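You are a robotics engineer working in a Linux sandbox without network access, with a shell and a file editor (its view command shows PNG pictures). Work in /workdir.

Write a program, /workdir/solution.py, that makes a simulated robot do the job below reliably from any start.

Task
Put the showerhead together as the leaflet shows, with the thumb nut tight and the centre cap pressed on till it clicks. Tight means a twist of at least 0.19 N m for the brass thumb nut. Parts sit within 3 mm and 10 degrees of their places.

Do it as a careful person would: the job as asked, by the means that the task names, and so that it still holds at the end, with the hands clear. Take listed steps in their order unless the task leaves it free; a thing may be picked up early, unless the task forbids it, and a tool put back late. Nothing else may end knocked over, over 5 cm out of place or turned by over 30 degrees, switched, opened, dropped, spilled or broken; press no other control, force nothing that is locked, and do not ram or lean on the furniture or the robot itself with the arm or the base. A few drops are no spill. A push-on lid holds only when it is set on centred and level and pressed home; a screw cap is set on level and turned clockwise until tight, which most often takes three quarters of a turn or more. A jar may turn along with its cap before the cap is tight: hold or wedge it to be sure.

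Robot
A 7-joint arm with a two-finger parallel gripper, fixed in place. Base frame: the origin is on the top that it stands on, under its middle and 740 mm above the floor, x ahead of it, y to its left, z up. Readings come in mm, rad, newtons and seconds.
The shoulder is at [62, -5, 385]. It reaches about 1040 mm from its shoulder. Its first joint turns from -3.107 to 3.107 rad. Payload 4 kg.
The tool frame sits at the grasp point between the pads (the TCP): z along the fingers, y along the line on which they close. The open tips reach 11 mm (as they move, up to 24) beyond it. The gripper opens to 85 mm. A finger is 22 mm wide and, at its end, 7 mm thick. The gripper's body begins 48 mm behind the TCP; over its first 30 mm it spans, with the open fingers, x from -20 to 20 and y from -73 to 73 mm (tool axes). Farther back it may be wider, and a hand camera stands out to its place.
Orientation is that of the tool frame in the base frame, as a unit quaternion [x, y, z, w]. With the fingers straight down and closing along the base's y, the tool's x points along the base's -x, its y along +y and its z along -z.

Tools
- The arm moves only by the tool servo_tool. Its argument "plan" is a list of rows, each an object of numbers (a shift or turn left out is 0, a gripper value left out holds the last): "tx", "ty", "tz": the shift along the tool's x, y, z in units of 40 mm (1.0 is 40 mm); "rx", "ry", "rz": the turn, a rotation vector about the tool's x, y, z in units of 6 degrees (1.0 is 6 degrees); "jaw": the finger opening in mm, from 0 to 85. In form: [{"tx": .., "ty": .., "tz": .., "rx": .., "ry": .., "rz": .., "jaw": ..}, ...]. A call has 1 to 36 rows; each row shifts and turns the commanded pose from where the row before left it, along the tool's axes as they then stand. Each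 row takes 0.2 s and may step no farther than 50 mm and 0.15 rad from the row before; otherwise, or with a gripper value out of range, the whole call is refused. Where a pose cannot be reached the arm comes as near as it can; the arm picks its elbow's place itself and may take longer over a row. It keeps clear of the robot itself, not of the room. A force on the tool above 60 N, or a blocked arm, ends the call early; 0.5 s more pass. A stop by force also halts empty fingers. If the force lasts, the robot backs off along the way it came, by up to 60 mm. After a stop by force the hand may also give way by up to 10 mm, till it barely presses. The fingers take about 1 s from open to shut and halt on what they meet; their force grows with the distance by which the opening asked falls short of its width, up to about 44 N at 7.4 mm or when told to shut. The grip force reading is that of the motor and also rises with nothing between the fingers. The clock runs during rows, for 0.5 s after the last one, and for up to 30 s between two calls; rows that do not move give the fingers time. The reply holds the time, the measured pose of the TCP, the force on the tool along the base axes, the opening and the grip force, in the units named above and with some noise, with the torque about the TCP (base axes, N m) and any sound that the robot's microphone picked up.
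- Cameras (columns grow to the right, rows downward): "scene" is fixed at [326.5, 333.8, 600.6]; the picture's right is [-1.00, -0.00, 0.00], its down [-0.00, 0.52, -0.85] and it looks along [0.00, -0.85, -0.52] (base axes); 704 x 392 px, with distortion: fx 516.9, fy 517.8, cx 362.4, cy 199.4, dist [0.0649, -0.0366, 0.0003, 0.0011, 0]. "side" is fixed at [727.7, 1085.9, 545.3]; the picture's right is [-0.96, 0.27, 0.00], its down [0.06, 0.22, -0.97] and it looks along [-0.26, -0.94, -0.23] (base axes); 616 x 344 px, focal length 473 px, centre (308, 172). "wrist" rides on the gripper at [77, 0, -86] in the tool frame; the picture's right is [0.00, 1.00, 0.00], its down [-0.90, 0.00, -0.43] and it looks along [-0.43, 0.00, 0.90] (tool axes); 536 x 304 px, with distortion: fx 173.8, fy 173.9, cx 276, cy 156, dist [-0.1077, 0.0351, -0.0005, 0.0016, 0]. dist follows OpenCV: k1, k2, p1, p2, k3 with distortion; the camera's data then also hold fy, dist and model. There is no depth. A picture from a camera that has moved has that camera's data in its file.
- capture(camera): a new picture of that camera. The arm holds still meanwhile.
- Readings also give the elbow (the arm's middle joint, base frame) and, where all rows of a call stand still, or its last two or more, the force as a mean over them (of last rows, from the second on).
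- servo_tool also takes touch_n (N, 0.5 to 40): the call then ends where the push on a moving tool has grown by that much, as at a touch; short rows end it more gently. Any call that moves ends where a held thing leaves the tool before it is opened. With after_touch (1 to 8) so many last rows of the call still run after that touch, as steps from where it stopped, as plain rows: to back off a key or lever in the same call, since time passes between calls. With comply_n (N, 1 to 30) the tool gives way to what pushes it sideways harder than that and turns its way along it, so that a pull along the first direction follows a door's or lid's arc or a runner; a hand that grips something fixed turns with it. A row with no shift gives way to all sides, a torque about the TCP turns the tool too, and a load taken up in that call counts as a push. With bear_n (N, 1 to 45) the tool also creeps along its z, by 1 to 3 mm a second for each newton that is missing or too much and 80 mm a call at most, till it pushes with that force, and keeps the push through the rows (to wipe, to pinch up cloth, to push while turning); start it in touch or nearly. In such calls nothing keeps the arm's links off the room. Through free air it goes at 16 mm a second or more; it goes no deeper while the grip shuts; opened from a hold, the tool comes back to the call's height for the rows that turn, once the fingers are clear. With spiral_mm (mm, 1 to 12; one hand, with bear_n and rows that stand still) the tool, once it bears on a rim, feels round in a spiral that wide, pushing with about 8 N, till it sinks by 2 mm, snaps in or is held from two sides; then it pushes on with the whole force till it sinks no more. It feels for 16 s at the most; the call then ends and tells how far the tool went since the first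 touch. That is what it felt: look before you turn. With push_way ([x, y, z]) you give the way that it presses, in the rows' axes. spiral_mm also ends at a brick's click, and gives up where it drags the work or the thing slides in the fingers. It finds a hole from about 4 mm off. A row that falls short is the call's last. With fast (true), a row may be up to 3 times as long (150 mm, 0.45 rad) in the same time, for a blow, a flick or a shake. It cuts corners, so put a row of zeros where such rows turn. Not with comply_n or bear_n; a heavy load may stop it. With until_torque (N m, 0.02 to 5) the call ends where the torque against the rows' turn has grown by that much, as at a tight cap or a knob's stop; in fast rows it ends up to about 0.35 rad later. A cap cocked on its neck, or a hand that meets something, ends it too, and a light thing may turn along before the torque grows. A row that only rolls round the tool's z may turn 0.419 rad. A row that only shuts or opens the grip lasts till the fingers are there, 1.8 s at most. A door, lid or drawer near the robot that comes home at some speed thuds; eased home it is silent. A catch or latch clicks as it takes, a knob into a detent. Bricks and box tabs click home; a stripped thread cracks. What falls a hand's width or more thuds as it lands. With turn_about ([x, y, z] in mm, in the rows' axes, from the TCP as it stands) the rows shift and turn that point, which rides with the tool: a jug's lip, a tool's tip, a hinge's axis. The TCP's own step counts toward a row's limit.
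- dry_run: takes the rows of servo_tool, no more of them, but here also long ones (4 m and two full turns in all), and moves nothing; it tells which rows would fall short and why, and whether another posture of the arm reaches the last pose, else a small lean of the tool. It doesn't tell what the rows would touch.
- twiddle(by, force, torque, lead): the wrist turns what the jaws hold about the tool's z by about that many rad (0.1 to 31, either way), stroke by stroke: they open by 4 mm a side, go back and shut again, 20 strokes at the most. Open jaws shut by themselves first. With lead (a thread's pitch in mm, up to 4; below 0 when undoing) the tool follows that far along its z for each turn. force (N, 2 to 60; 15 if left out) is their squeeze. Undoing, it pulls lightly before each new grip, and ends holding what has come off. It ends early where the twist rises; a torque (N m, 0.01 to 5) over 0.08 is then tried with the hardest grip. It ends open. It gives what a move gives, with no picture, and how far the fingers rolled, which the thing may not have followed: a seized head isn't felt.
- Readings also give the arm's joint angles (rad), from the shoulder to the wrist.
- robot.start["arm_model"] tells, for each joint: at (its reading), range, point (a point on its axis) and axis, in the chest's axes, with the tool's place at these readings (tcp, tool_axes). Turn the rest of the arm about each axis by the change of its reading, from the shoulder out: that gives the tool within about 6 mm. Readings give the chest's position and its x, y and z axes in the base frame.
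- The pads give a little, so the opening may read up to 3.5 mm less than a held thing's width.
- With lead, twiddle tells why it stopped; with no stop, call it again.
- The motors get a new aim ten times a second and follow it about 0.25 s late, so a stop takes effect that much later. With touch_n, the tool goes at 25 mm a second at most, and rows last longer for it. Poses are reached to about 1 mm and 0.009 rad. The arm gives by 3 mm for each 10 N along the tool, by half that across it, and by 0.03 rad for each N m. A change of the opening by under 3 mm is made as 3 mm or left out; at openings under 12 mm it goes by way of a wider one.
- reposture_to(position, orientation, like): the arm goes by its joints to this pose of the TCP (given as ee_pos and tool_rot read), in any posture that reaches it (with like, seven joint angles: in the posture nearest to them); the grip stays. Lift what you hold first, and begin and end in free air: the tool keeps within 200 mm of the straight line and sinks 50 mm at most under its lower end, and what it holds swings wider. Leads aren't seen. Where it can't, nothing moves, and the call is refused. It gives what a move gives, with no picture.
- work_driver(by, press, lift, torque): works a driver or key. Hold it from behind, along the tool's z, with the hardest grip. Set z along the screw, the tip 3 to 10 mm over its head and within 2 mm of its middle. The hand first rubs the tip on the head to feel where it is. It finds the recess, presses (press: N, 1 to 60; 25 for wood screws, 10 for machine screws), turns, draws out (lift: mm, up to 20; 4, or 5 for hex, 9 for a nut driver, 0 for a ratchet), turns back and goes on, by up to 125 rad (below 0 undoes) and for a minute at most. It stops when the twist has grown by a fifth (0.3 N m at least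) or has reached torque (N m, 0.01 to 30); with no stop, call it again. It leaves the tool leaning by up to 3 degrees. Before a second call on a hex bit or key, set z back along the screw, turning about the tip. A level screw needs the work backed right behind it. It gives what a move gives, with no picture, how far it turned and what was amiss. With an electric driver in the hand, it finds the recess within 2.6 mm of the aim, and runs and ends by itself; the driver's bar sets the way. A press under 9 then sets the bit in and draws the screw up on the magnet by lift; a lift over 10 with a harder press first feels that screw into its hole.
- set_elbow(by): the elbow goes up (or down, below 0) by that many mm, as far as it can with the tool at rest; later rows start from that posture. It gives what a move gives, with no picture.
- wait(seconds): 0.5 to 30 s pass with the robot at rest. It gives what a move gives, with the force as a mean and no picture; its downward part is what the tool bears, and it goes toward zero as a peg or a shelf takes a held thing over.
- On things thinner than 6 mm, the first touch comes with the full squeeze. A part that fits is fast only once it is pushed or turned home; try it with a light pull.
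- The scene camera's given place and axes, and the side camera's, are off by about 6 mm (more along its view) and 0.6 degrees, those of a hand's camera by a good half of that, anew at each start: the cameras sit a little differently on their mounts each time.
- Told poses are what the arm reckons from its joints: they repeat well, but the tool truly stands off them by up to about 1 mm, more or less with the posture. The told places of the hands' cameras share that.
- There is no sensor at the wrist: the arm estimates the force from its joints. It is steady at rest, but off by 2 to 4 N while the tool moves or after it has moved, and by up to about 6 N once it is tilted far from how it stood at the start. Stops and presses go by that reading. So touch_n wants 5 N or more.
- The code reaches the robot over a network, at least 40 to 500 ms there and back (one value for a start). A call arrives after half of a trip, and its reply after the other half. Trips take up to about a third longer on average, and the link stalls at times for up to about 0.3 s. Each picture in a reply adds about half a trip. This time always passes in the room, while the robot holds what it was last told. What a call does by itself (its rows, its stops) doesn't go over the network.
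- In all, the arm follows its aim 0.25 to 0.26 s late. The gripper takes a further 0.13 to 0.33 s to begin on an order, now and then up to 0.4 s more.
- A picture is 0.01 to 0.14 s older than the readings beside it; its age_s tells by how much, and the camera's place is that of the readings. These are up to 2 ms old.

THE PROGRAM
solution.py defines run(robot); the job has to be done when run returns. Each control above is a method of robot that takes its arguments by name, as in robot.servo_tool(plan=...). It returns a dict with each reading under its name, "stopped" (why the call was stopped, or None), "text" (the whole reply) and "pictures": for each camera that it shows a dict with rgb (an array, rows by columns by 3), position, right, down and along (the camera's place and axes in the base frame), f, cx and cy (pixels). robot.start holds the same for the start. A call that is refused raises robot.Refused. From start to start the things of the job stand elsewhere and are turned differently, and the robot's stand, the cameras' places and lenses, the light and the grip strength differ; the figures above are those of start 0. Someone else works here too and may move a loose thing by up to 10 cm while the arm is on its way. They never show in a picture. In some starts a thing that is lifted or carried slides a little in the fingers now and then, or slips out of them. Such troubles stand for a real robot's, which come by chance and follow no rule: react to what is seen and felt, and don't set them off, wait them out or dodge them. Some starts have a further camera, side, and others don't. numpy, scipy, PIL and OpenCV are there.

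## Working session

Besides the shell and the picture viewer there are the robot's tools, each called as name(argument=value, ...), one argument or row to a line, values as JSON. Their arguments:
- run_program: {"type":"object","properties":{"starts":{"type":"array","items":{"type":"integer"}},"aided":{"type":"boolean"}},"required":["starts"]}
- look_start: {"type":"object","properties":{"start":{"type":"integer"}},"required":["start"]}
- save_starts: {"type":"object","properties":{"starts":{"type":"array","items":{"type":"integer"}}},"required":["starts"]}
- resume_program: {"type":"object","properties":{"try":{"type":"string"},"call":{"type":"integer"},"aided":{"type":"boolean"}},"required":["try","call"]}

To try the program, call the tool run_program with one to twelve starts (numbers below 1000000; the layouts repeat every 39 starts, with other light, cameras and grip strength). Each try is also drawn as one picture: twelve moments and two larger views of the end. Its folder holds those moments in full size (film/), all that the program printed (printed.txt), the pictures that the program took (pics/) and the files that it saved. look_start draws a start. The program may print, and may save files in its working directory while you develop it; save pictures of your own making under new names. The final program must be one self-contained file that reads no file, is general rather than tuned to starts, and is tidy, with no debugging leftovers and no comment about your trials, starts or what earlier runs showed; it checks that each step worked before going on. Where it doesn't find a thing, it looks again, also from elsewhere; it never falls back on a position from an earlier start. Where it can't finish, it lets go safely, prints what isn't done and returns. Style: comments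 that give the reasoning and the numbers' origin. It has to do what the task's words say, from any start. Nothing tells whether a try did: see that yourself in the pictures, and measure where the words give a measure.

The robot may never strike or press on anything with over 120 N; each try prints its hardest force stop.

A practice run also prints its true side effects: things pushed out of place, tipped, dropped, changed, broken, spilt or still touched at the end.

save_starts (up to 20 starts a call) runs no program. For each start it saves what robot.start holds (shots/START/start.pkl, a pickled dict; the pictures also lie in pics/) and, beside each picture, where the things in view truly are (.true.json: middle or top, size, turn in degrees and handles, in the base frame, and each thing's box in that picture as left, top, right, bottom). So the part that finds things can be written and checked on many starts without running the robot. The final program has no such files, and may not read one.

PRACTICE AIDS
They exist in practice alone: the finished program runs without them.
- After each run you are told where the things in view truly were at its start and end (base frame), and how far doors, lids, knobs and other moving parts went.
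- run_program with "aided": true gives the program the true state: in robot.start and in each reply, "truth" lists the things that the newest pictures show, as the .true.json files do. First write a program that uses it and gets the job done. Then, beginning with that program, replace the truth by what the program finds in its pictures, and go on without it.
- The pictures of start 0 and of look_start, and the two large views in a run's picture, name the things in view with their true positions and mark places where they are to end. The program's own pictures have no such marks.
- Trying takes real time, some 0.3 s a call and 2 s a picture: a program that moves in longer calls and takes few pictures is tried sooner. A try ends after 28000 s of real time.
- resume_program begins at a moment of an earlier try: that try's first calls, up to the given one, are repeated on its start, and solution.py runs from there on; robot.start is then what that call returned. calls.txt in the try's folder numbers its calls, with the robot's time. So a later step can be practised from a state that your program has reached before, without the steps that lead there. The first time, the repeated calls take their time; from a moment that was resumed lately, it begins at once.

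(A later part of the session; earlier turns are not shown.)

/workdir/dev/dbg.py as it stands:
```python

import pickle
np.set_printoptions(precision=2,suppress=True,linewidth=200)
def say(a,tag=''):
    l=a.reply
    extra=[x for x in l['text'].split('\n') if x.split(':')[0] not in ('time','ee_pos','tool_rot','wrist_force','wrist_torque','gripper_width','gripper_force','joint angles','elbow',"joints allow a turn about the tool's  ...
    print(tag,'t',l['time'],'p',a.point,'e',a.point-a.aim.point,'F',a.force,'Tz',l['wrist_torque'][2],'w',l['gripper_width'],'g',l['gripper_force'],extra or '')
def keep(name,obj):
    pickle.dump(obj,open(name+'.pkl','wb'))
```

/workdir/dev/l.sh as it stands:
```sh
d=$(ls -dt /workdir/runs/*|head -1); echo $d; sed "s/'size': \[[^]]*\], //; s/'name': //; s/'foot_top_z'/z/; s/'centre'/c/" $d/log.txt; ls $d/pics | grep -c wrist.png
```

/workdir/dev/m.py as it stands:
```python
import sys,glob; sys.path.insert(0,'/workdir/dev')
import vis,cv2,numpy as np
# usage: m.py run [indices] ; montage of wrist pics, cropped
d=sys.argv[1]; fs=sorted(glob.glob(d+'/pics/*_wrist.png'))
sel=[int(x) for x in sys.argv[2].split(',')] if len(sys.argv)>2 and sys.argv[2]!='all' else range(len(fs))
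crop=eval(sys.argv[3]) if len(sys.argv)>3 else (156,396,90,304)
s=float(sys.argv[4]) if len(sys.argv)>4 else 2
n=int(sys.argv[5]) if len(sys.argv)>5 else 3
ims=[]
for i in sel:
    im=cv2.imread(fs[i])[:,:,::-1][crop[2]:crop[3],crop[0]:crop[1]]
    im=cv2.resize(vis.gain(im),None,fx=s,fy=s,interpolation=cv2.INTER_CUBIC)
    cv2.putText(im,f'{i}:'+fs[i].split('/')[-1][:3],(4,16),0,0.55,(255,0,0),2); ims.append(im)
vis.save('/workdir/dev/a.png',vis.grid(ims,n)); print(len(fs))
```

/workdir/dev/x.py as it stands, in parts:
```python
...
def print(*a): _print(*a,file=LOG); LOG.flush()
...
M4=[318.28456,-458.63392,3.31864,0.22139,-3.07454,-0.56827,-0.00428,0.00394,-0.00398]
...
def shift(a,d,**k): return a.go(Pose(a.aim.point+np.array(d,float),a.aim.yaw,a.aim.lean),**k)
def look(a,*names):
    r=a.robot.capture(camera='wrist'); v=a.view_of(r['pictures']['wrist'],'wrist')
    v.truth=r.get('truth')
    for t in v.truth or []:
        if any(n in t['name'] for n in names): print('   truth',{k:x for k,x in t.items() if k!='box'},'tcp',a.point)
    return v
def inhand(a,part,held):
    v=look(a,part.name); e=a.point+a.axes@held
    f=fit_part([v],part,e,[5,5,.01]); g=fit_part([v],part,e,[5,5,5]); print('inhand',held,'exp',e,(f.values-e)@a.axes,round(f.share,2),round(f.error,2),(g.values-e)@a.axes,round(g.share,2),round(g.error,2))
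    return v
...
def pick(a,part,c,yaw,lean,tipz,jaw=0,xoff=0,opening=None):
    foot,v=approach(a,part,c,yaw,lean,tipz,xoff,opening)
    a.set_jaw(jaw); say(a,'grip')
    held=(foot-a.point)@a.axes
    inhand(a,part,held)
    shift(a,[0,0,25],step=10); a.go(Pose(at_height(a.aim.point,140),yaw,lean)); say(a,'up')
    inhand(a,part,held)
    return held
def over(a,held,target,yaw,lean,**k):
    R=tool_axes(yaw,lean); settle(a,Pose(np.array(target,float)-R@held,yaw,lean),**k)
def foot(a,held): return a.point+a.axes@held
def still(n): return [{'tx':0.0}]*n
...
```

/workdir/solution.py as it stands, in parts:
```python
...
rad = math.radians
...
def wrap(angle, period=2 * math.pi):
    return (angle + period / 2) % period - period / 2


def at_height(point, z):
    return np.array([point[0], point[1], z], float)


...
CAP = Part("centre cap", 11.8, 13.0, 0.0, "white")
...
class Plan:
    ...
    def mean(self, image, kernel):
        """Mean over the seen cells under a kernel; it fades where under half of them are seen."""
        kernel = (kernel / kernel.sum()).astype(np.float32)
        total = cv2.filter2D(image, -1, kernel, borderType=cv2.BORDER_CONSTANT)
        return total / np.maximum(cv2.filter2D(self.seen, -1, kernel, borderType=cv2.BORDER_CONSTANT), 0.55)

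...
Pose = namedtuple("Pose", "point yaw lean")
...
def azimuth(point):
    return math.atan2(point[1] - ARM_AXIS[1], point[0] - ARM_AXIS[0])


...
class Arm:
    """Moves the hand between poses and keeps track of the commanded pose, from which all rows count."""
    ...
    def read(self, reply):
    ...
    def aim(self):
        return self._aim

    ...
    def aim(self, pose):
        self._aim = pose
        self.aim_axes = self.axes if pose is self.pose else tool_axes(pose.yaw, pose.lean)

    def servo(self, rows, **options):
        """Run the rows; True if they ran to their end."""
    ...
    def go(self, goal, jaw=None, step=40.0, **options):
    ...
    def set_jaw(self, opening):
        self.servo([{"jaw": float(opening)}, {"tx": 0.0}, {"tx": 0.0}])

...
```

resume_program(
  try="runs/014_start4",
  call=301,
  aided=true,
)

```text
start 4: the program ran to its end; ended at 486 s after 6 calls; force stops 0; side effects: none; picture: runs/015_start4/film.png
truly, at the start (base frame, mm): green flow limiter middle [293.0, -359.0, 10.0], turned -73.0 degrees; black seal middle [358.0, -602.0, 20.0], turned 120.0 degrees; orange rotor middle [489.0, -548.0, 5.0], turned 133.0 degrees; white spray chamber middle [388.0, -352.0, 11.0], turned 114.0 degrees; blue nozzle mat middle [397.0, -669.0, 25.0], turned 140.0 degrees; chrome face plate middle [436.0, -737.0, 22.0], turned 105.0 degrees; brass thumb nut middle [208.0, -365.0, 5.0], turned 54.0 degrees; white centre cap middle [114.0, -313.0, 7.0], turned 27.0 degrees; leaflet middle [35.0, -691.0, 133.0], turned 131.0 degrees
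truly, at the end (base frame, mm): black seal middle [319.0, -459.0, 39.0], turned 11.0 degrees; white spray chamber middle [319.0, -459.0, 53.0], turned 114.0 degrees; blue nozzle mat middle [318.0, -459.0, 68.0], turned 98.0 degrees; chrome face plate middle [318.0, -459.0, 70.0], turned 101.0 degrees; brass thumb nut middle [318.0, -459.0, 78.0], turned -4.0 degrees; white centre cap middle [114.0, -313.0, 7.0], turned 27.0 degrees; oak peg board middle [397.0, -669.0, 13.0], turned 120.0 degrees; leaflet middle [35.0, -691.0, 133.0], turned 131.0 degrees
```

```bash
cd /workdir; sh dev/l.sh; cat $(ls -dt runs/*|head -1)/printed.txt
```

```text
/workdir/runs/015_start4
tw t 475.6 p [ 318.4 -458.8  100.7] e [0. 0. 0.] F [ 1.77 -0.61 -2.  ] Tz 0.18 w 38.4 g 0.1 ['fingers rolled: 12.915', 'strokes: 5']
{'stopped': None, 'text': 'time: 475.6\nee_pos: [318.4, -458.8, 100.7]\ntool_rot: [0.656, 0.755, -0.007, -0.003]\nwrist_force: [1.9, -0.6, -1.3]\nmean force: [1.77, -0.61, -2.0]\nwrist_torque: [0.15, 0.4, 0.18]\ngripper_width: 38.4\ngripper_force: 0.1\njoint angles: [-0.538, 1.075, 0.939, 1.587, -0.976, 1.007, -2.791]\nelbow: [375.8, -197.9, 580.2]\nchest position: [0.0, -0.0, 384.7]\nchest axes: [[1.0, 0.0, 0.0], [0.0, 1.0, 0.0], [0.0, 0.0, 1.0]]\nfingers rolled: 12.915\nstrokes: 5', 'time': 475.6, 'ee_pos': [318.4, -458.8, 100.7], 'tool_rot': [0.656, 0.755, -0.007, -0.003], 'wrist_force': [1.9, -0.6, -1.3], 'mean force': [1.77, -0.61, -2.0], 'wrist_torque': [0.15, 0.4, 0.18], 'gripper_width': 38.4, 'gripper_force': 0.1, 'joint angles': [-0.538, 1.075, 0.939, 1.587, -0.976, 1.007, -2.791], 'elbow': [375.8, -197.9, 580.2], 'chest position': [0.0, -0.0, 384.7], 'chest axes': [[1.0, 0.0, 0.0], [0.0, 1.0, 0.0], [0.0, 0.0, 1.0]], 'fingers rolled': 12.915, 'strokes': 5, 'truth':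 [{'black seal', c: [319.0, -459.0, 39.0], 'yaw': 11.0, 'tilt': 0, z: [35.0, 43.0]}, {'name': 'white spray chamber', 'centre': [319.0, -459.0, 53.0], 'size': [58.0, 58.0, 21.0], 'yaw': 114.0, 'tilt': 0, 'foot_top_z': [43.0, 64.0]}, {'name': 'blue nozzle mat', 'centre': [318.0, -459.0, 68.0], 'size': [57.0, 57.0, 9.0], 'yaw': 98.0, 'tilt': 0, 'foot_top_z': [64.0, 73.0]}, {'name': 'chrome face plate', 'centre': [318.0, -459.0, 70.0], 'size': [58.0, 58.0, 4.0], 'yaw': 101.0, 'tilt': 0, 'foot_top_z': [68.0, 72.0]}, {'name': 'brass thumb nut', 'centre': [318.0, -459.0, 78.0], 'size': [26.0, 26.0, 10.0], 'yaw': 23.0, 'tilt': 0, 'foot_top_z': [73.0, 83.0]}, {'name': 'white centre cap', 'centre': [114.0, -313.0, 7.0], 'size': [24.0, 24.0, 13.0], 'yaw': 27.0, 'tilt': 0, 'foot_top_z': [0.0, 13.0]}, {'name': 'oak peg board', 'centre': [397.0, -669.0, 13.0], 'size': [230.0, 84.0, 26.0], 'yaw': 120.0, 'tilt': 0, 'foot_top_z': [0.0, 26.0]}, {'name': 'leaflet', 'centre': [35.0, -691.0, 133.0], 'size': [420.0, 193.0, 265.0], 'yaw': 131.0, 'tilt': 0, 'foot_top_z': [0.0, 265.0]}], 'pictures': {}}
   truth {'black seal', c: [319.0, -459.0, 39.0], 'yaw': 11.0, 'tilt': 0, z: [35.0, 43.0]} tcp [ 318.4 -458.8  100.7]
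   truth {'white spray chamber', c: [319.0, -459.0, 53.0], 'yaw': 114.0, 'tilt': 0, z: [43.0, 64.0]} tcp [ 318.4 -458.8  100.7]
   truth {'blue nozzle mat', c: [318.0, -459.0, 68.0], 'yaw': 98.0, 'tilt': 0, z: [64.0, 73.0]} tcp [ 318.4 -458.8  100.7]
   truth {'chrome face plate', c: [318.0, -459.0, 70.0], 'yaw': 101.0, 'tilt': 0, z: [68.0, 72.0]} tcp [ 318.4 -458.8  100.7]
   truth {'brass thumb nut', c: [318.0, -459.0, 78.0], 'yaw': 23.0, 'tilt': 0, z: [73.0, 83.0]} tcp [ 318.4 -458.8  100.7]
grip t 478.0 p [ 318.2 -458.9  100.7] e [-0.2 -0.1  0. ] F [ 1.66 -0.67 -1.09] Tz 0.18 w 25.2 g 35.7 
turn t 483.5 p [ 318.5 -458.7  100.8] e [0.1 0.1 0.1] F [ 2.5 -6.  -0.8] Tz 0.23 w 25.2 g 35.3 
time: 483.5
ee_pos: [318.5, -458.7, 100.8]
tool_rot: [0.815, 0.579, -0.008, 0.004]
wrist_force: [2.5, -6.0, -0.8]
wrist_torque: [0.23, 0.73, 0.23]
gripper_width: 25.2
gripper_force: 35.3
joint angles: [-0.377, 1.546, 1.662, 1.604, -1.541, 1.642, -3.063]
elbow: [446.9, -165.9, 389.1]
joints allow a turn about the tool's z of: [0.0, -6.109]
chest position: [0.0, -0.0, 384.7]
chest axes: [[1.0, 0.0, 0.0], [0.0, 1.0, 0.0], [0.0, 0.0, 1.0]]
   truth {'brass thumb nut', c: [318.0, -459.0, 78.0], 'yaw': -4.0, 'tilt': 0, z: [73.0, 83.0]} tcp [ 318.5 -458.7  100.8]
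open t 486.1 p [ 318.5 -458.7  100.8] e [0.1 0.1 0.1] F [ 2.8  -0.98 -0.92] Tz 0.15 w 37.9 g 0.0 
2
```

```bash
cd /workdir; tail -7 runs/015_start4/calls.txt; cat > dev/e7.py <<'E'
def run(robot):
    a=Arm(robot); a.mount=np.array(M4[3:]); B=np.array([*M4[:2],0]); by=M4[2]
    az=azimuth(B)
    for s in range(3):
        a.go(Pose(at_height(B,100),az+1.2,0)); say(a,'back'); print(a.reply['joint angles'],a.reply['elbow'])
        a.set_jaw(0); say(a,'grip')
        for i in range(16):
            a.go(Pose(a.aim.point,a.aim.yaw-0.15,0))
            t=[]
            for k in range(2):
                a.servo(still(1)); t.append(a.reply['wrist_torque'][2])
            n=[x for x in a.reply.get('truth',[]) if 'nut' in x['name']]
            say(a,f'{math.degrees(a.pose.yaw):.1f} {math.degrees(a.pose.yaw-a.aim.yaw):.1f} {t}'); print('     ',n[0]['yaw'] if n else '',n[0]['centre'] if n else '')
            if abs(np.mean(t))>1.5: break
        a.set_jaw(38); say(a,'open'); look(a,'nut')
E
cat src/p*.py dev/dbg.py dev/x.py dev/e7.py > solution.py
```

```text
301 413.9 s twiddle
302 475.6 s twiddle
303 475.9 s capture
304 478.0 s servo_tool
305 483.5 s servo_tool
306 483.8 s capture
307 486.1 s servo_tool
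```

resume_program(
  try="runs/015_start4",
  call=303,
  aided=true,
)

```text
start 4: the program ran to its end; ended at 655 s after 157 calls; force stops 0; side effects: none; picture: runs/016_start4/film.png
truly, at the start (base frame, mm): green flow limiter middle [293.0, -359.0, 10.0], turned -73.0 degrees; black seal middle [358.0, -602.0, 20.0], turned 120.0 degrees; orange rotor middle [489.0, -548.0, 5.0], turned 133.0 degrees; white spray chamber middle [388.0, -352.0, 11.0], turned 114.0 degrees; blue nozzle mat middle [397.0, -669.0, 25.0], turned 140.0 degrees; chrome face plate middle [436.0, -737.0, 22.0], turned 105.0 degrees; brass thumb nut middle [208.0, -365.0, 5.0], turned 54.0 degrees; white centre cap middle [114.0, -313.0, 7.0], turned 27.0 degrees; leaflet middle [35.0, -691.0, 133.0], turned 131.0 degrees
truly, at the end (base frame, mm): black seal middle [319.0, -459.0, 39.0], turned 10.0 degrees; white spray chamber middle [319.0, -459.0, 53.0], turned 111.0 degrees; blue nozzle mat middle [318.0, -459.0, 68.0], turned 92.0 degrees; chrome face plate middle [318.0, -459.0, 70.0], turned 95.0 degrees; brass thumb nut middle [318.0, -459.0, 77.0], turned -1.0 degrees; white centre cap middle [114.0, -313.0, 7.0], turned 27.0 degrees; oak peg board middle [397.0, -669.0, 13.0], turned 120.0 degrees; leaflet middle [35.0, -691.0, 133.0], turned 131.0 degrees
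```

```bash
cd /workdir; sh dev/l.sh | paste - - | cut -c1-260
```

```text
/workdir/runs/016_start4	back t 484.9 p [ 318.8 -459.3  101.1] e [ 0.52 -0.67  1.1 ] F [ 1.6 -0.3 -1. ] Tz 0.03 w 38.4 g 0.0 
[-1.169, 0.895, -0.185, 1.56, 0.225, 0.703, 1.019] [183.1, -304.1, 648.9]	grip t 487.1 p [ 318.9 -459.4  100.8] e [ 0.62 -0.77  0.8 ] F [ 1.8  -0.95 -1.23] Tz 0.05 w 25.2 g 36.0 
-0.5 -0.0 [0.18, 0.18] t 490.2 p [ 318.8 -459.5  100.8] e [ 0.52 -0.87  0.8 ] F [ 2.87 -2.72 -0.59] Tz 0.18 w 25.2 g 35.6 	      15.0 [318.0, -459.0, 78.0]
-8.9 0.1 [0.19, 0.19] t 493.3 p [ 318.8 -459.6  100.8] e [ 0.52 -0.97  0.8 ] F [ 1.8  -3.92 -1.39] Tz 0.19 w 25.2 g 35.9 	      7.0 [318.0, -459.0, 78.0]
-17.8 -0.2 [0.17, 0.18] t 496.4 p [ 318.8 -459.7  100.8] e [ 0.52 -1.07  0.8 ] F [ 1.44 -4.01 -2.28] Tz 0.18 w 25.2 g 35.7 	      -2.0 [318.0, -459.0, 78.0]
-26.2 -0.0 [0.08, 0.06] t 499.4 p [ 318.7 -459.9  100.7] e [ 0.42 -1.27  0.7 ] F [ 2.38 -3.97 -1.5 ] Tz 0.06 w 25.2 g 35.6 	      -11.0 [318.0, -459.0, 78.0]
-34.9 -0.1 [0.21, 0.23] t 502.5 p [ 318.5 -459.9  100.9] e [ 0.22 -1.27  0.9 ] F [ 1.73 -5.23 -2.16] Tz 0.23 w 25.2 g 36.0 	      -19.0 [318.0, -459.0, 78.0]
-43.6 -0.2 [0.12, 0.1] t 505.6 p [ 318.4 -459.9  100.9] e [ 0.12 -1.27  0.9 ] F [ 2.01 -4.02 -0.7 ] Tz 0.1 w 25.2 g 35.5 	      -28.0 [318.0, -459.0, 78.0]
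-52.3 -0.3 [0.17, 0.16] t 508.7 p [ 318.4 -460.1  100.9] e [ 0.12 -1.47  0.9 ] F [ 1.79 -3.5  -0.22] Tz 0.16 w 25.2 g 35.3 	      -37.0 [318.0, -459.0, 78.0]
-61.0 -0.4 [0.07, 0.08] t 511.7 p [ 318.2 -460.1  100.8] e [-0.08 -1.47  0.8 ] F [ 0.77 -3.46 -0.06] Tz 0.08 w 25.2 g 35.9 	      -45.0 [318.0, -459.0, 78.0]
-69.3 -0.1 [0.1, 0.1] t 514.9 p [ 318.1 -460.1  100.8] e [-0.18 -1.47  0.8 ] F [ 0.79 -3.1   1.58] Tz 0.1 w 25.2 g 36.1 	      -54.0 [318.0, -459.0, 78.0]
-78.0 -0.2 [0.17, 0.17] t 518.1 p [ 318.  -460.2  100.8] e [-0.28 -1.57  0.8 ] F [ 0.44 -2.67  1.45] Tz 0.17 w 25.2 g 35.8 	      -63.0 [318.0, -459.0, 78.0]
-86.4 -0.0 [0.21, 0.19] t 521.1 p [ 318.  -460.3  100.6] e [-0.28 -1.67  0.6 ] F [-0.12 -2.34  0.14] Tz 0.19 w 25.2 g 35.8 	      -71.0 [318.0, -459.0, 78.0]
-95.2 -0.2 [0.23, 0.24] t 524.2 p [ 317.9 -460.2  100.6] e [-0.38 -1.57  0.6 ] F [ 2.03 -2.48 -0.08] Tz 0.24 w 25.2 g 35.5 	      -80.0 [318.0, -459.0, 78.0]
-103.9 -0.3 [0.12, 0.12] t 527.3 p [ 317.9 -460.2  100.6] e [-0.38 -1.57  0.6 ] F [ 0.3  -4.07  0.92] Tz 0.12 w 25.2 g 36.0 	      -88.0 [318.0, -459.0, 78.0]
-112.2 0.0 [0.15, 0.15] t 530.4 p [ 317.8 -460.2  100.6] e [-0.48 -1.57  0.6 ] F [ 1.35 -5.58  1.49] Tz 0.15 w 25.2 g 36.3 	      -97.0 [318.0, -459.0, 78.0]
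-121.1 -0.3 [0.22, 0.21] t 533.5 p [ 317.7 -460.   100.6] e [-0.58 -1.37  0.6 ] F [-0.22 -3.9   2.09] Tz 0.21 w 25.2 g 36.0 	      -106.0 [318.0, -459.0, 77.0]
-129.8 -0.5 [0.14, 0.12] t 536.6 p [ 317.6 -460.   100.5] e [-0.68 -1.37  0.5 ] F [-0.09 -4.57 -0.23] Tz 0.12 w 25.2 g 35.7 	      -114.0 [318.0, -459.0, 77.0]
open t 538.4 p [ 318.9 -458.8  100.5] e [ 0.62 -0.17  0.5 ] F [ 0.2  -2.34 -0.25] Tz 0.07 w 37.9 g 0.0 	   truth {'brass thumb nut', c: [318.0, -459.0, 77.0], 'yaw': -114.0, 'tilt': 0, z: [72.0, 82.0]} tcp [ 318.9 -458.8  100.5]
back t 543.4 p [ 317.8 -458.6  101. ] e [-0.48  0.03  1.  ] F [ 0.1 -1.1  1.4] Tz 0.16 w 38.4 g 0.0 	[-1.171, 0.895, -0.18, 1.56, 0.209, 0.703, 1.037] [182.8, -304.1, 649.1]
grip t 545.3 p [ 318.2 -459.7  100.5] e [-0.08 -1.07  0.5 ] F [ 0.82 -2.69  1.22] Tz 0.2 w 26.0 g 35.8 	-0.6 -0.1 [0.18, 0.18] t 548.4 p [ 318.2 -459.8  100.4] e [-0.08 -1.17  0.4 ] F [ 2.04 -3.2  -0.65] Tz 0.18 w 26.0 g 35.8 
      -123.0 [318.0, -459.0, 77.0]	-9.1 -0.0 [0.08, 0.09] t 551.5 p [ 318.2 -459.8  100.4] e [-0.08 -1.17  0.4 ] F [ 1.73 -3.96 -1.  ] Tz 0.09 w 26.0 g 35.8 
      -132.0 [318.0, -459.0, 77.0]	-17.7 -0.1 [0.15, 0.16] t 554.5 p [ 318.1 -459.8  100.4] e [-0.18 -1.17  0.4 ] F [ 0.78 -2.91 -0.76] Tz 0.16 w 26.0 g 35.9 
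      -140.0 [318.0, -459.0, 77.0]	-26.2 -0.0 [0.18, 0.18] t 557.6 p [ 318.2 -459.8  100.4] e [-0.08 -1.17  0.4 ] F [ 1.37 -2.71 -0.06] Tz 0.18 w 26.0 g 36.1 
      -149.0 [318.0, -459.0, 77.0]	-34.9 -0.1 [0.17, 0.17] t 560.7 p [ 318.1 -459.9  100.3] e [-0.18 -1.27  0.3 ] F [ 1.22 -2.35 -0.21] Tz 0.17 w 26.0 g 36.4 
      -157.0 [318.0, -459.0, 77.0]	-43.8 -0.4 [0.11, 0.1] t 563.8 p [ 318.2 -460.   100.3] e [-0.08 -1.37  0.3 ] F [ 2.57 -2.02 -1.77] Tz 0.1 w 26.0 g 35.9 
      -166.0 [318.0, -459.0, 77.0]	-52.1 -0.1 [0.13, 0.13] t 566.9 p [ 318.1 -459.9  100.3] e [-0.18 -1.27  0.3 ] F [ 1.09 -2.67 -0.28] Tz 0.13 w 26.0 g 35.3 
      -175.0 [318.0, -459.0, 77.0]	-60.7 -0.1 [0.15, 0.16] t 570.0 p [ 318.1 -460.   100.3] e [-0.18 -1.37  0.3 ] F [ 1.24 -3.86  0.04] Tz 0.16 w 26.0 g 35.8 
      177.0 [318.0, -459.0, 77.0]	-69.4 -0.2 [0.17, 0.16] t 573.2 p [ 318.1 -460.   100.2] e [-0.18 -1.37  0.2 ] F [ 2.32 -3.88 -0.32] Tz 0.16 w 26.0 g 36.0 
      168.0 [318.0, -459.0, 77.0]	-78.1 -0.3 [0.25, 0.25] t 576.3 p [ 318.  -460.   100.2] e [-0.28 -1.37  0.2 ] F [ 2.89 -3.54  0.12] Tz 0.25 w 26.0 g 35.7 
      159.0 [318.0, -459.0, 77.0]	-86.8 -0.4 [0.2, 0.2] t 579.4 p [ 318.  -459.9  100.2] e [-0.28 -1.27  0.2 ] F [ 0.79 -3.94 -0.47] Tz 0.2 w 26.0 g 35.0 
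      151.0 [318.0, -459.0, 77.0]	-95.4 -0.4 [0.11, 0.1] t 582.5 p [ 317.9 -459.9  100.2] e [-0.38 -1.27  0.2 ] F [ 0.75 -4.22 -0.63] Tz 0.1 w 26.0 g 36.0 
      142.0 [318.0, -459.0, 77.0]	-103.8 -0.2 [0.17, 0.17] t 585.6 p [ 317.9 -460.   100.1] e [-0.38 -1.37  0.1 ] F [ 1.79 -4.16 -0.08] Tz 0.17 w 26.0 g 35.6 
      133.0 [318.0, -459.0, 77.0]	-112.2 0.0 [0.06, 0.06] t 588.6 p [ 317.9 -459.9  100.1] e [-0.38 -1.27  0.1 ] F [ 2.5  -4.25 -0.23] Tz 0.06 w 26.0 g 36.1 
      125.0 [318.0, -459.0, 77.0]	-121.0 -0.2 [0.21, 0.21] t 591.8 p [ 317.9 -459.9  100.1] e [-0.38 -1.27  0.1 ] F [ 2.21 -4.12 -0.49] Tz 0.21 w 26.0 g 36.4 
      116.0 [318.0, -459.0, 77.0]	-129.6 -0.2 [0.15, 0.13] t 595.1 p [ 317.8 -459.9  100.1] e [-0.48 -1.27  0.1 ] F [ 2.62 -4.73  1.39] Tz 0.13 w 26.0 g 35.9 
      108.0 [318.0, -459.0, 77.0]	open t 596.9 p [ 318.8 -458.8  100.8] e [ 0.52 -0.17  0.8 ] F [ 2.16 -2.33  1.06] Tz 0.2 w 37.7 g 0.2 
   truth {'brass thumb nut', c: [318.0, -459.0, 77.0], 'yaw': 108.0, 'tilt': 0, z: [72.0, 82.0]} tcp [ 318.8 -458.8  100.8]	back t 601.9 p [ 318.1 -458.5  100.6] e [-0.18  0.13  0.6 ] F [ 1.  -0.8 -1.2] Tz 0.15 w 37.7 g 0.2 
[-1.162, 0.892, -0.169, 1.566, 0.201, 0.695, 1.042] [184.9, -302.1, 650.1]	grip t 603.8 p [ 318.4 -459.5  101.3] e [ 0.12 -0.87  1.3 ] F [ 1.43 -2.38 -1.24] Tz 0.1 w 25.6 g 36.2 
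-0.5 -0.0 [0.16, 0.17] t 606.9 p [ 318.6 -459.7  101.3] e [ 0.32 -1.07  1.3 ] F [ 1.73 -3.55 -0.99] Tz 0.17 w 25.2 g 35.8 	      101.0 [318.0, -459.0, 77.0]
-9.4 -0.4 [0.18, 0.17] t 609.9 p [ 318.7 -459.8  101.3] e [ 0.42 -1.17  1.3 ] F [ 2.37 -4.19 -1.04] Tz 0.17 w 25.2 g 36.2 	      93.0 [318.0, -459.0, 77.0]
-17.9 -0.3 [0.08, 0.09] t 613.0 p [ 318.6 -459.9  101.2] e [ 0.32 -1.27  1.2 ] F [ 0.26 -4.18 -1.45] Tz 0.09 w 25.2 g 35.6 	      85.0 [318.0, -459.0, 77.0]
-26.2 -0.0 [0.17, 0.14] t 616.0 p [ 318.5 -460.   101.2] e [ 0.22 -1.37  1.2 ] F [ 0.47 -4.36 -0.37] Tz 0.14 w 25.2 g 36.2 	      77.0 [318.0, -459.0, 77.0]
-35.0 -0.2 [0.18, 0.17] t 619.1 p [ 318.5 -459.9  101.2] e [ 0.22 -1.27  1.2 ] F [ 1.86 -4.77 -1.22] Tz 0.17 w 25.2 g 35.4 	      69.0 [318.0, -459.0, 77.0]
-43.8 -0.4 [0.1, 0.1] t 622.2 p [ 318.3 -460.   101.1] e [ 0.02 -1.37  1.1 ] F [ 2.23 -4.57 -0.45] Tz 0.1 w 25.2 g 35.7 	      60.0 [318.0, -459.0, 77.0]
-52.1 -0.1 [0.22, 0.2] t 625.2 p [ 318.2 -460.   101.1] e [-0.08 -1.37  1.1 ] F [ 1.49 -4.78 -0.59] Tz 0.2 w 25.2 g 35.3 	      53.0 [318.0, -459.0, 77.0]
-60.7 -0.1 [0.25, 0.24] t 628.3 p [ 318.1 -460.   101.1] e [-0.18 -1.37  1.1 ] F [ 1.17 -5.37 -1.71] Tz 0.24 w 25.2 g 36.4 	      45.0 [318.0, -459.0, 77.0]
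-69.2 -0.0 [0.26, 0.23] t 631.3 p [ 318. -460.  101.] e [-0.28 -1.37  1.  ] F [ 1.35 -3.98 -1.22] Tz 0.23 w 25.2 g 35.7 	      36.0 [318.0, -459.0, 77.0]
-78.0 -0.2 [0.15, 0.08] t 634.4 p [ 317.9 -459.9  101. ] e [-0.38 -1.27  1.  ] F [ 0.35 -5.73 -0.52] Tz 0.08 w 25.2 g 36.3 	      28.0 [318.0, -459.0, 77.0]
-86.3 0.1 [0.21, 0.21] t 637.6 p [ 317.9 -459.7  101. ] e [-0.38 -1.07  1.  ] F [ 1.93 -3.37  0.29] Tz 0.21 w 25.2 g 35.6 	      21.0 [318.0, -459.0, 77.0]
-95.2 -0.2 [0.31, 0.29] t 640.7 p [ 317.9 -459.6  100.9] e [-0.38 -0.97  0.9 ] F [ 1.81 -3.02 -0.37] Tz 0.29 w 25.2 g 35.9 	      13.0 [318.0, -459.0, 77.0]
-103.5 0.1 [0.24, 0.22] t 643.8 p [ 318.  -459.4  101. ] e [-0.28 -0.77  1.  ] F [ 0.93 -0.79 -1.28] Tz 0.22 w 25.6 g 35.8 	      6.0 [318.0, -459.0, 77.0]
-112.3 -0.2 [0.34, 0.32] t 646.9 p [ 317.9 -459.6  100.9] e [-0.38 -0.97  0.9 ] F [ 1.34 -0.73 -1.41] Tz 0.32 w 25.6 g 36.1 	      0.0 [318.0, -459.0, 77.0]
-120.8 0.0 [0.32, 0.3] t 650.1 p [ 318.4 -458.7  100.7] e [ 0.12 -0.07  0.7 ] F [ 1.35 -0.83  0.05] Tz 0.3 w 26.0 g 36.0 	      -1.0 [318.0, -459.0, 77.0]
-129.6 -0.2 [0.28, 0.27] t 653.2 p [ 318.7 -458.7  100.8] e [ 0.42 -0.07  0.8 ] F [ 2.42 -0.14  0.42] Tz 0.27 w 25.6 g 35.3 	      -1.0 [318.0, -459.0, 77.0]
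open t 654.9 p [ 318.4 -458.7  100.7] e [ 0.12 -0.07  0.7 ] F [ 1.98 -0.12  0.25] Tz 0.23 w 38.4 g 0.1 	   truth {'brass thumb nut', c: [318.0, -459.0, 77.0], 'yaw': -1.0, 'tilt': 0, z: [72.0, 82.0]} tcp [ 318.4 -458.7  100.7]
4	
```

```bash
cd /workdir; tail -2 runs/016_start4/calls.txt; cat > dev/e7.py <<'E'
def ny(a): return [(x['yaw'],x['centre']) for x in a.reply.get('truth',[]) if 'nut' in x['name'] or 'mat' in x['name'] or 'plate' in x['name']]
def run(robot):
    a=Arm(robot); a.mount=np.array(M4[3:]); B=np.array([*M4[:2],0]); by=M4[2]
    az=azimuth(B); look(a,'nut')
    a.go(Pose(at_height(B,98),az+1.2,0))
    for t in (0.05,0.1,0.15,0.2):
        y=a.pose.yaw; a.go(Pose(a.aim.point,a.aim.yaw-0.6,0),until_torque=t); say(a,f'free {t} {math.degrees(wrap(a.pose.yaw-y)):.1f}')
    for t in (0.15,0.2,0.25,0.3,0.4,0.5,0.7):
        a.go(Pose(at_height(B,98),az+0.3,0)); a.set_jaw(0); say(a,'grip')
        y=a.pose.yaw; a.go(Pose(a.aim.point,a.aim.yaw-0.6,0),until_torque=t); say(a,f'held {t} {math.degrees(wrap(a.pose.yaw-y)):.1f}'); print(ny(a))
        a.set_jaw(38); say(a,'open')
    a.go(Pose(at_height(B,98),az+1.0,0))
    for t in (0.25,0.4):
        a.read(robot.twiddle(by=6,force=15,lead=1.25,torque=t)); a.aim=a.pose; say(a,'tw'); print(ny(a))
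    look(a,'nut')
E
cat src/p*.py dev/dbg.py dev/x.py dev/e7.py > solution.py
```

```text
459 654.9 s servo_tool
460 655.2 s capture
```

resume_program(
  try="runs/016_start4",
  call=459,
  aided=true,
)

```text
start 4: the program ran to its end; ended at 761 s after 38 calls; force stops 0; side effects: none; picture: runs/017_start4/film.png
truly, at the start (base frame, mm): green flow limiter middle [293.0, -359.0, 10.0], turned -73.0 degrees; black seal middle [358.0, -602.0, 20.0], turned 120.0 degrees; orange rotor middle [489.0, -548.0, 5.0], turned 133.0 degrees; white spray chamber middle [388.0, -352.0, 11.0], turned 114.0 degrees; blue nozzle mat middle [397.0, -669.0, 25.0], turned 140.0 degrees; chrome face plate middle [436.0, -737.0, 22.0], turned 105.0 degrees; brass thumb nut middle [208.0, -365.0, 5.0], turned 54.0 degrees; white centre cap middle [114.0, -313.0, 7.0], turned 27.0 degrees; leaflet middle [35.0, -691.0, 133.0], turned 131.0 degrees
truly, at the end (base frame, mm): black seal middle [319.0, -459.0, 39.0], turned 10.0 degrees; white spray chamber middle [319.0, -459.0, 53.0], turned 111.0 degrees; blue nozzle mat middle [318.0, -459.0, 68.0], turned 92.0 degrees; chrome face plate middle [318.0, -459.0, 70.0], turned 94.0 degrees; brass thumb nut middle [318.0, -459.0, 77.0], turned -4.0 degrees; white centre cap middle [114.0, -313.0, 7.0], turned 27.0 degrees; oak peg board middle [397.0, -669.0, 13.0], turned 120.0 degrees; leaflet middle [35.0, -691.0, 133.0], turned 131.0 degrees
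```

```bash
cd /workdir; sh dev/l.sh | cut -c1-400
```

```text
/workdir/runs/017_start4
   truth {'brass thumb nut', c: [318.0, -459.0, 77.0], 'yaw': -1.0, 'tilt': 0, z: [72.0, 82.0]} tcp [ 318.5 -458.7  100.8]
free 0.05 -5.1 t 661.1 p [ 317.9 -459.    99.1] e [0. 0. 0.] F [ 2.  -2.4 -0.3] Tz 0.1 w 38.4 g 0.0 ['stopped in row 3: the torque grew by the amount asked; the commanded pose is now the measured one']
free 0.1 -34.4 t 662.9 p [ 318.6 -458.7   99.1] e [0.7 0.3 0. ] F [ 1.9 -0.7 -0.9] Tz 0.11 w 38.4 g 0.1 
free 0.15 -34.6 t 664.6 p [ 317.3 -458.1   98.9] e [-0.6  0.9 -0.2] F [ 0.6  0.1 -0.4] Tz 0.13 w 38.4 g 0.0 
free 0.2 -34.2 t 666.4 p [ 318.3 -458.1   99.4] e [0.4 0.9 0.3] F [ 2.2  0.9 -1.1] Tz 0.03 w 38.4 g 0.1 
grip t 670.8 p [ 318.  -459.2   97.9] e [-0.28 -0.57 -0.1 ] F [-0.74 -2.06 -1.79] Tz 0.06 w 25.2 g 35.3 
held 0.15 -2.5 t 671.9 p [ 318.3 -459.4   97.9] e [0. 0. 0.] F [-1.3 -1.5 -0.6] Tz -0.05 w 25.2 g 36.2 ['stopped in row 2: the torque grew by the amount asked; the commanded pose is now the measured one']
[(93.0, [318.0, -459.0, 68.0]), (95.0, [318.0, -459.0, 70.0]), (-1.0, [318.0, -459.0, 77.0])]
open t 673.7 p [ 318.3 -459.4   97.9] e [0. 0. 0.] F [-0.3  -1.39 -0.63] Tz 0.0 w 38.4 g 0.0 
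grip t 676.6 p [ 317.7 -459.1   98.2] e [-0.58 -0.47  0.2 ] F [-0.4  -3.7  -0.39] Tz 0.22 w 25.2 g 35.2 
held 0.2 -3.3 t 677.8 p [ 318.  -459.2   98.2] e [0. 0. 0.] F [0.3 0.  0. ] Tz 0.1 w 25.2 g 35.9 ['stopped in row 2: the torque grew by the amount asked; the commanded pose is now the measured one']
[(93.0, [318.0, -459.0, 68.0]), (95.0, [318.0, -459.0, 70.0]), (-1.0, [318.0, -459.0, 77.0])]
open t 679.5 p [ 318.  -459.2   98.2] e [0. 0. 0.] F [ 1.64 -0.1  -0.13] Tz 0.23 w 38.4 g 0.1 
grip t 682.5 p [ 318.4 -459.6   98.3] e [ 0.12 -0.97  0.3 ] F [ 0.48 -0.6   0.63] Tz 0.17 w 25.2 g 35.5 
held 0.25 -5.0 t 683.6 p [ 318.  -459.3   98.2] e [0. 0. 0.] F [ 0.7 -0.7 -0.3] Tz 0.12 w 25.2 g 35.5 ['stopped in row 3: the torque grew by the amount asked; the commanded pose is now the measured one']
[(93.0, [318.0, -459.0, 68.0]), (95.0, [318.0, -459.0, 70.0]), (-1.0, [318.0, -459.0, 77.0])]
open t 685.4 p [ 318.  -459.4   98.2] e [ 0.  -0.1  0. ] F [ 2.08 -0.76 -0.6 ] Tz 0.17 w 38.4 g 0.1 
grip t 688.3 p [ 318.  -459.4   98.1] e [-0.28 -0.77  0.1 ] F [ 1.71 -1.51 -2.03] Tz 0.1 w 25.2 g 35.4 
held 0.3 -4.5 t 689.5 p [ 318.4 -459.7   98.1] e [0. 0. 0.] F [-0.2 -1.6  0.3] Tz -0.09 w 25.2 g 36.1 ['stopped in row 3: the torque grew by the amount asked; the commanded pose is now the measured one']
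[(93.0, [318.0, -459.0, 68.0]), (95.0, [318.0, -459.0, 70.0]), (-1.0, [318.0, -459.0, 77.0])]
open t 691.4 p [ 318.8 -459.6   98.2] e [0.4 0.1 0.1] F [ 0.84 -1.67 -0.43] Tz -0.02 w 38.4 g 0.0 
grip t 694.4 p [ 318.  -459.3   98. ] e [-0.28 -0.67  0.  ] F [-0.38 -2.05  0.72] Tz 0.04 w 25.2 g 35.6 
held 0.4 -5.5 t 695.6 p [ 317.8 -459.    98. ] e [0. 0. 0.] F [-0.7 -0.7 -0.7] Tz 0.13 w 25.2 g 35.7 ['stopped in row 3: the torque grew by the amount asked; the commanded pose is now the measured one']
[(93.0, [318.0, -459.0, 68.0]), (95.0, [318.0, -459.0, 70.0]), (-1.0, [318.0, -459.0, 77.0])]
open t 697.4 p [ 318.6 -460.1   98. ] e [ 0.8 -1.1  0. ] F [ 0.25 -0.45 -1.4 ] Tz 0.13 w 38.4 g 0.0 
grip t 700.5 p [ 318.4 -459.8   98.1] e [ 0.12 -1.17  0.1 ] F [ 1.02 -2.36 -1.56] Tz 0.05 w 25.2 g 35.3 
held 0.5 -33.9 t 703.1 p [ 318.1 -459.7   98. ] e [-0.18 -1.07  0.  ] F [-2.1 -3.  -1.2] Tz 0.36 w 25.2 g 36.3 
[(92.0, [318.0, -459.0, 68.0]), (95.0, [318.0, -459.0, 70.0]), (-2.0, [318.0, -459.0, 77.0])]
open t 704.9 p [ 318.9 -459.2   98. ] e [ 0.62 -0.57  0.  ] F [ 0.22 -1.64 -0.78] Tz 0.12 w 38.4 g 0.1 
grip t 708.5 p [ 318.7 -460.    98.3] e [ 0.42 -1.37  0.3 ] F [ 0.11 -1.84  0.99] Tz 0.21 w 25.2 g 35.8 
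held 0.7 -33.9 t 710.7 p [ 318.4 -460.    98.2] e [ 0.12 -1.37  0.2 ] F [-3.  -2.2  0.1] Tz 0.23 w 25.2 g 35.3 
[(92.0, [318.0, -459.0, 68.0]), (94.0, [318.0, -459.0, 70.0]), (-2.0, [318.0, -459.0, 77.0])]
open t 712.5 p [ 318.9 -459.4   97.9] e [ 0.62 -0.77 -0.1 ] F [-1.26 -1.46 -0.93] Tz 0.16 w 38.4 g 0.0 
tw t 728.5 p [ 318.6 -459.8   98. ] e [0. 0. 0.] F [1.25 0.36 1.09] Tz 0.19 w 39.2 g 0.1 ['fingers rolled: 0.035', 'strokes: 2', 'stopped: the twist at the wrist rose to the torque asked for']
[(93.0, [318.0, -459.0, 68.0]), (95.0, [318.0, -459.0, 70.0]), (-2.0, [318.0, -459.0, 77.0])]
tw t 760.4 p [ 318.3 -458.8   97.6] e [0. 0. 0.] F [ 0.06 -2.06  1.01] Tz 0.07 w 38.4 g 0.0 ['fingers rolled: 1.484', 'strokes: 5', 'stopped: the twist at the wrist rose to the torque asked for']
[(92.0, [318.0, -459.0, 68.0]), (94.0, [318.0, -459.0, 70.0]), (-4.0, [318.0, -459.0, 77.0])]
   truth {'brass thumb nut', c: [318.0, -459.0, 77.0], 'yaw': -4.0, 'tilt': 0, z: [72.0, 82.0]} tcp [ 318.3 -458.8   97.6]
2
```

```bash
cd /workdir; cat > dev/e7.py <<'E'
def run(robot):
    a=Arm(robot); a.mount=np.array(M4[3:]); B=np.array([*M4[:2],0]); by=M4[2]
    y=rad(-62); shift(a,[0,0,40]); look(a)
    held=pick(a,CAP,(114,-313),y,0,4,jaw=15)
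    over(a,held,at_height(B,100),y,0); say(a,'over'); inhand(a,CAP,held); print(a.reply['joint angles'])
    over(a,held,at_height(B,92),y,0,step=6,touch_n=8); say(a,'over')
    f0=a.force[2]
    for i in range(14):
        shift(a,[0,0,-2]); say(a,str(foot(a,held)-B))
        if a.force[2]-f0>35: break
    inhand(a,CAP,held)
    shift(a,[0,0,i*0+11]); say(a,str(foot(a,held)-B))
    for i in range(2):
        shift(a,[0,0,2]); say(a,str(foot(a,held)-B))
    shift(a,[0,0,-4])
    a.set_jaw(40); say(a,'open'); shift(a,[0,0,60],step=15); look(a,'cap')
E
cat src/p*.py dev/dbg.py dev/x.py dev/e7.py > solution.py
```

```text
(no output)
```

resume_program(
  try="runs/016_start4",
  call=459,
  aided=true,
)

```text
start 4: the program ran to its end; ended at 708 s after 50 calls; force stops 0; side effects: none; picture: runs/018_start4/film.png
truly, at the start (base frame, mm): green flow limiter middle [293.0, -359.0, 10.0], turned -73.0 degrees; black seal middle [358.0, -602.0, 20.0], turned 120.0 degrees; orange rotor middle [489.0, -548.0, 5.0], turned 133.0 degrees; white spray chamber middle [388.0, -352.0, 11.0], turned 114.0 degrees; blue nozzle mat middle [397.0, -669.0, 25.0], turned 140.0 degrees; chrome face plate middle [436.0, -737.0, 22.0], turned 105.0 degrees; brass thumb nut middle [208.0, -365.0, 5.0], turned 54.0 degrees; white centre cap middle [114.0, -313.0, 7.0], turned 27.0 degrees; leaflet middle [35.0, -691.0, 133.0], turned 131.0 degrees
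truly, at the end (base frame, mm): black seal middle [319.0, -459.0, 39.0], turned 10.0 degrees; white spray chamber middle [319.0, -459.0, 53.0], turned 111.0 degrees; blue nozzle mat middle [318.0, -459.0, 68.0], turned 92.0 degrees; chrome face plate middle [318.0, -459.0, 70.0], turned 95.0 degrees; brass thumb nut middle [318.0, -459.0, 77.0], turned -1.0 degrees; white centre cap middle [318.0, -459.0, 90.0], turned 26.0 degrees; oak peg board middle [397.0, -669.0, 13.0], turned 120.0 degrees; leaflet middle [35.0, -691.0, 133.0], turned 131.0 degrees
```

```bash
cd /workdir; sh dev/l.sh | cut -c1-300; python3 dev/m.py $(ls -dt runs/*|head -1) all "(186,366,110,270)" 2 4
```

```text
/workdir/runs/018_start4
   truth {'white centre cap', c: [114.0, -313.0, 7.0], 'yaw': 27.0, 'tilt': 0, z: [0.0, 13.0]} tcp [  78.9 -244.6  131.1]
top Fit(values=array([ 114.1 , -311.81,    0.  ]), share=1.0, error=0.09061663102920027)
down t 672.3 p [ 114.3 -311.7   28.3] e [0.54 0.45 1.2 ] F [ 1.3 -2.   0.1] Tz 0.25 w 41.6 g 0.1 
grip t 674.4 p [ 114.3 -311.8   28.4] e [0.54 0.35 1.3 ] F [ 1.22 -1.9   1.19] Tz 0.24 w 23.9 g 35.0 
   truth {'white centre cap', c: [115.0, -313.0, 7.0], 'yaw': 27.0, 'tilt': 0, z: [0.0, 13.0]} tcp [ 114.3 -311.8   28.4]
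inhand [-0.01  0.2  28.4 ] exp [ 114.1  -311.81    0.  ] [ 3.36  0.68 -0.01] 0.32 0.45 [-26.3    0.24  33.1 ] 0.62 0.43
up t 677.6 p [ 114.  -311.4  141.6] e [0.24 0.75 1.6 ] F [ 2.6  1.  -0.4] Tz 0.01 w 23.9 g 35.1 
   truth {'white centre cap', c: [115.0, -312.0, 119.0], 'yaw': 27.0, 'tilt': 0, z: [113.0, 126.0]} tcp [ 114.  -311.4  141.6]
inhand [-0.01  0.2  28.4 ] exp [ 113.81 -311.49  113.2 ] [ 2.48 -0.65 -0.  ] 0.44 0.15 [-9.69 -1.23 13.5 ] 0.61 0.23
over t 681.3 p [ 318.3 -458.4  128.4] e [ 0.73  0.02 -0.32] F [ 2.6 -0.4 -1.5] Tz 0.06 w 23.9 g 34.9 
   truth {'white centre cap', c: [319.0, -459.0, 106.0], 'yaw': 27.0, 'tilt': 0, z: [100.0, 113.0]} tcp [ 318.3 -458.4  128.4]
inhand [-0.01  0.2  28.4 ] exp [ 318.1  -458.41  100.  ] [ 0.88 -0.95 -0.  ] 0.56 0.18 [-1.2  -0.96  3.5 ] 0.81 0.08
[-0.984, 0.834, 0.126, 1.559, -0.136, 0.757, 0.086]
over t 685.8 p [ 318.2 -458.7  120.2] e [ 0.6  -0.12 -0.28] F [ 2.5 -0.8 -0.8] Tz 0.1 w 23.9 g 34.9 
[-0.39 -0.18 89.7 ] t 686.8 p [ 318.1 -458.8  118.1] e [ 0.5  -0.22 -0.38] F [ 3.1 -1.3 -0.6] Tz 0.07 w 23.9 g 35.6 
[-0.39  0.12 87.7 ] t 687.7 p [ 318.1 -458.5  116.1] e [ 0.5   0.08 -0.38] F [ 2.6 -1.3 -0.4] Tz 0.24 w 23.9 g 35.0 
[-0.29 -0.08 85.1 ] t 688.7 p [ 318.2 -458.7  113.5] e [ 0.6  -0.12 -0.98] F [ 1.9 -1.6 -0.9] Tz 0.22 w 23.9 g 35.8 
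[-0.27 -0.45 83.9 ] t 689.6 p [ 318.2 -459.   112.3] e [ 0.6  -0.42 -0.18] F [ 2.3 -1.8  0.8] Tz 0.25 w 23.9 g 35.0 
[-0.17 -0.45 83.9 ] t 690.6 p [ 318.3 -459.   112.3] e [ 0.7  -0.42  1.82] F [ 1.8 -1.2  3.4] Tz 0.24 w 23.9 g 35.6 
[-0.17 -0.65 83.8 ] t 691.5 p [ 318.3 -459.2  112.2] e [ 0.7  -0.62  3.72] F [ 1.1 -0.2  7.1] Tz 0.23 w 23.9 g 35.7 
[-0.7 -0.2 83.2] t 692.5 p [ 317.8 -458.7  111.6] e [ 0.2  -0.12  5.12] F [0.  0.4 9.1] Tz 0.33 w 23.9 g 35.2 ['heard: snap']
[-0.67 -0.15 83.2 ] t 693.4 p [ 317.8 -458.7  111.6] e [ 0.2  -0.12  7.12] F [-0.3  2.4 13. ] Tz 0.32 w 23.9 g 34.9 
[-0.67 -0.15 83.2 ] t 694.4 p [ 317.8 -458.7  111.6] e [ 0.2  -0.12  9.12] F [-1.   3.6 16.8] Tz 0.33 w 23.9 g 35.0 
[-0.67 -0.15 83.2 ] t 695.4 p [ 317.8 -458.7  111.6] e [ 0.2  -0.12 11.12] F [-1.7  4.9 20.4] Tz 0.36 w 23.9 g 35.4 
[-0.67 -0.15 83.2 ] t 696.3 p [ 317.8 -458.7  111.6] e [ 0.2  -0.12 13.12] F [-2.2  5.7 23.7] Tz 0.34 w 23.9 g 35.2 
[-0.67 -0.15 83.2 ] t 697.2 p [ 317.8 -458.7  111.6] e [ 0.2  -0.12 15.12] F [-3.1  7.2 27.9] Tz 0.3 w 23.9 g 35.5 
[-0.67 -0.25 83.2 ] t 698.2 p [ 317.8 -458.8  111.6] e [ 0.2  -0.22 17.12] F [-3.8  8.4 31.5] Tz 0.31 w 23.9 g 35.1 
[-0.67 -0.25 83.1 ] t 699.1 p [ 317.8 -458.8  111.5] e [ 0.2  -0.22 19.02] F [-4.5  9.6 35.2] Tz 0.32 w 23.9 g 35.2 
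   truth {'white centre cap', c: [318.0, -460.0, 90.0], 'yaw': 27.0, 'tilt': 0, z: [83.0, 96.0]} tcp [ 317.8 -458.8  111.5]
inhand [-0.01  0.2  28.4 ] exp [ 317.61 -458.89   83.1 ] [ 0.56 -0.52  0.  ] 0.61 0.25 [-2.4  -0.39  4.98] 0.93 0.14
[-0.65 -0.33 83.1 ] t 700.6 p [ 317.8 -458.8  111.5] e [ 0.2  -0.22  8.02] F [-0.6  1.9 14.3] Tz 0.32 w 23.9 g 35.1 
[-0.67 -0.25 83.1 ] t 701.5 p [ 317.8 -458.8  111.5] e [ 0.2  -0.22  6.02] F [-0.1  1.9 11.1] Tz 0.36 w 23.9 g 35.2 
[-0.67 -0.25 83.1 ] t 702.5 p [ 317.8 -458.8  111.5] e [ 0.2  -0.22  4.02] F [0.6 0.7 7.3] Tz 0.35 w 23.9 g 34.4 
open t 705.8 p [ 317.8 -458.8  111.5] e [ 0.2  -0.22  8.02] F [ 2.21 -1.49 -0.97] Tz 0.3 w 39.6 g 0.1 
   truth {'white centre cap', c: [318.0, -459.0, 90.0], 'yaw': 26.0, 'tilt': 0, z: [83.0, 96.0]} tcp [ 318.5 -458.6  163.1]
7
7
```

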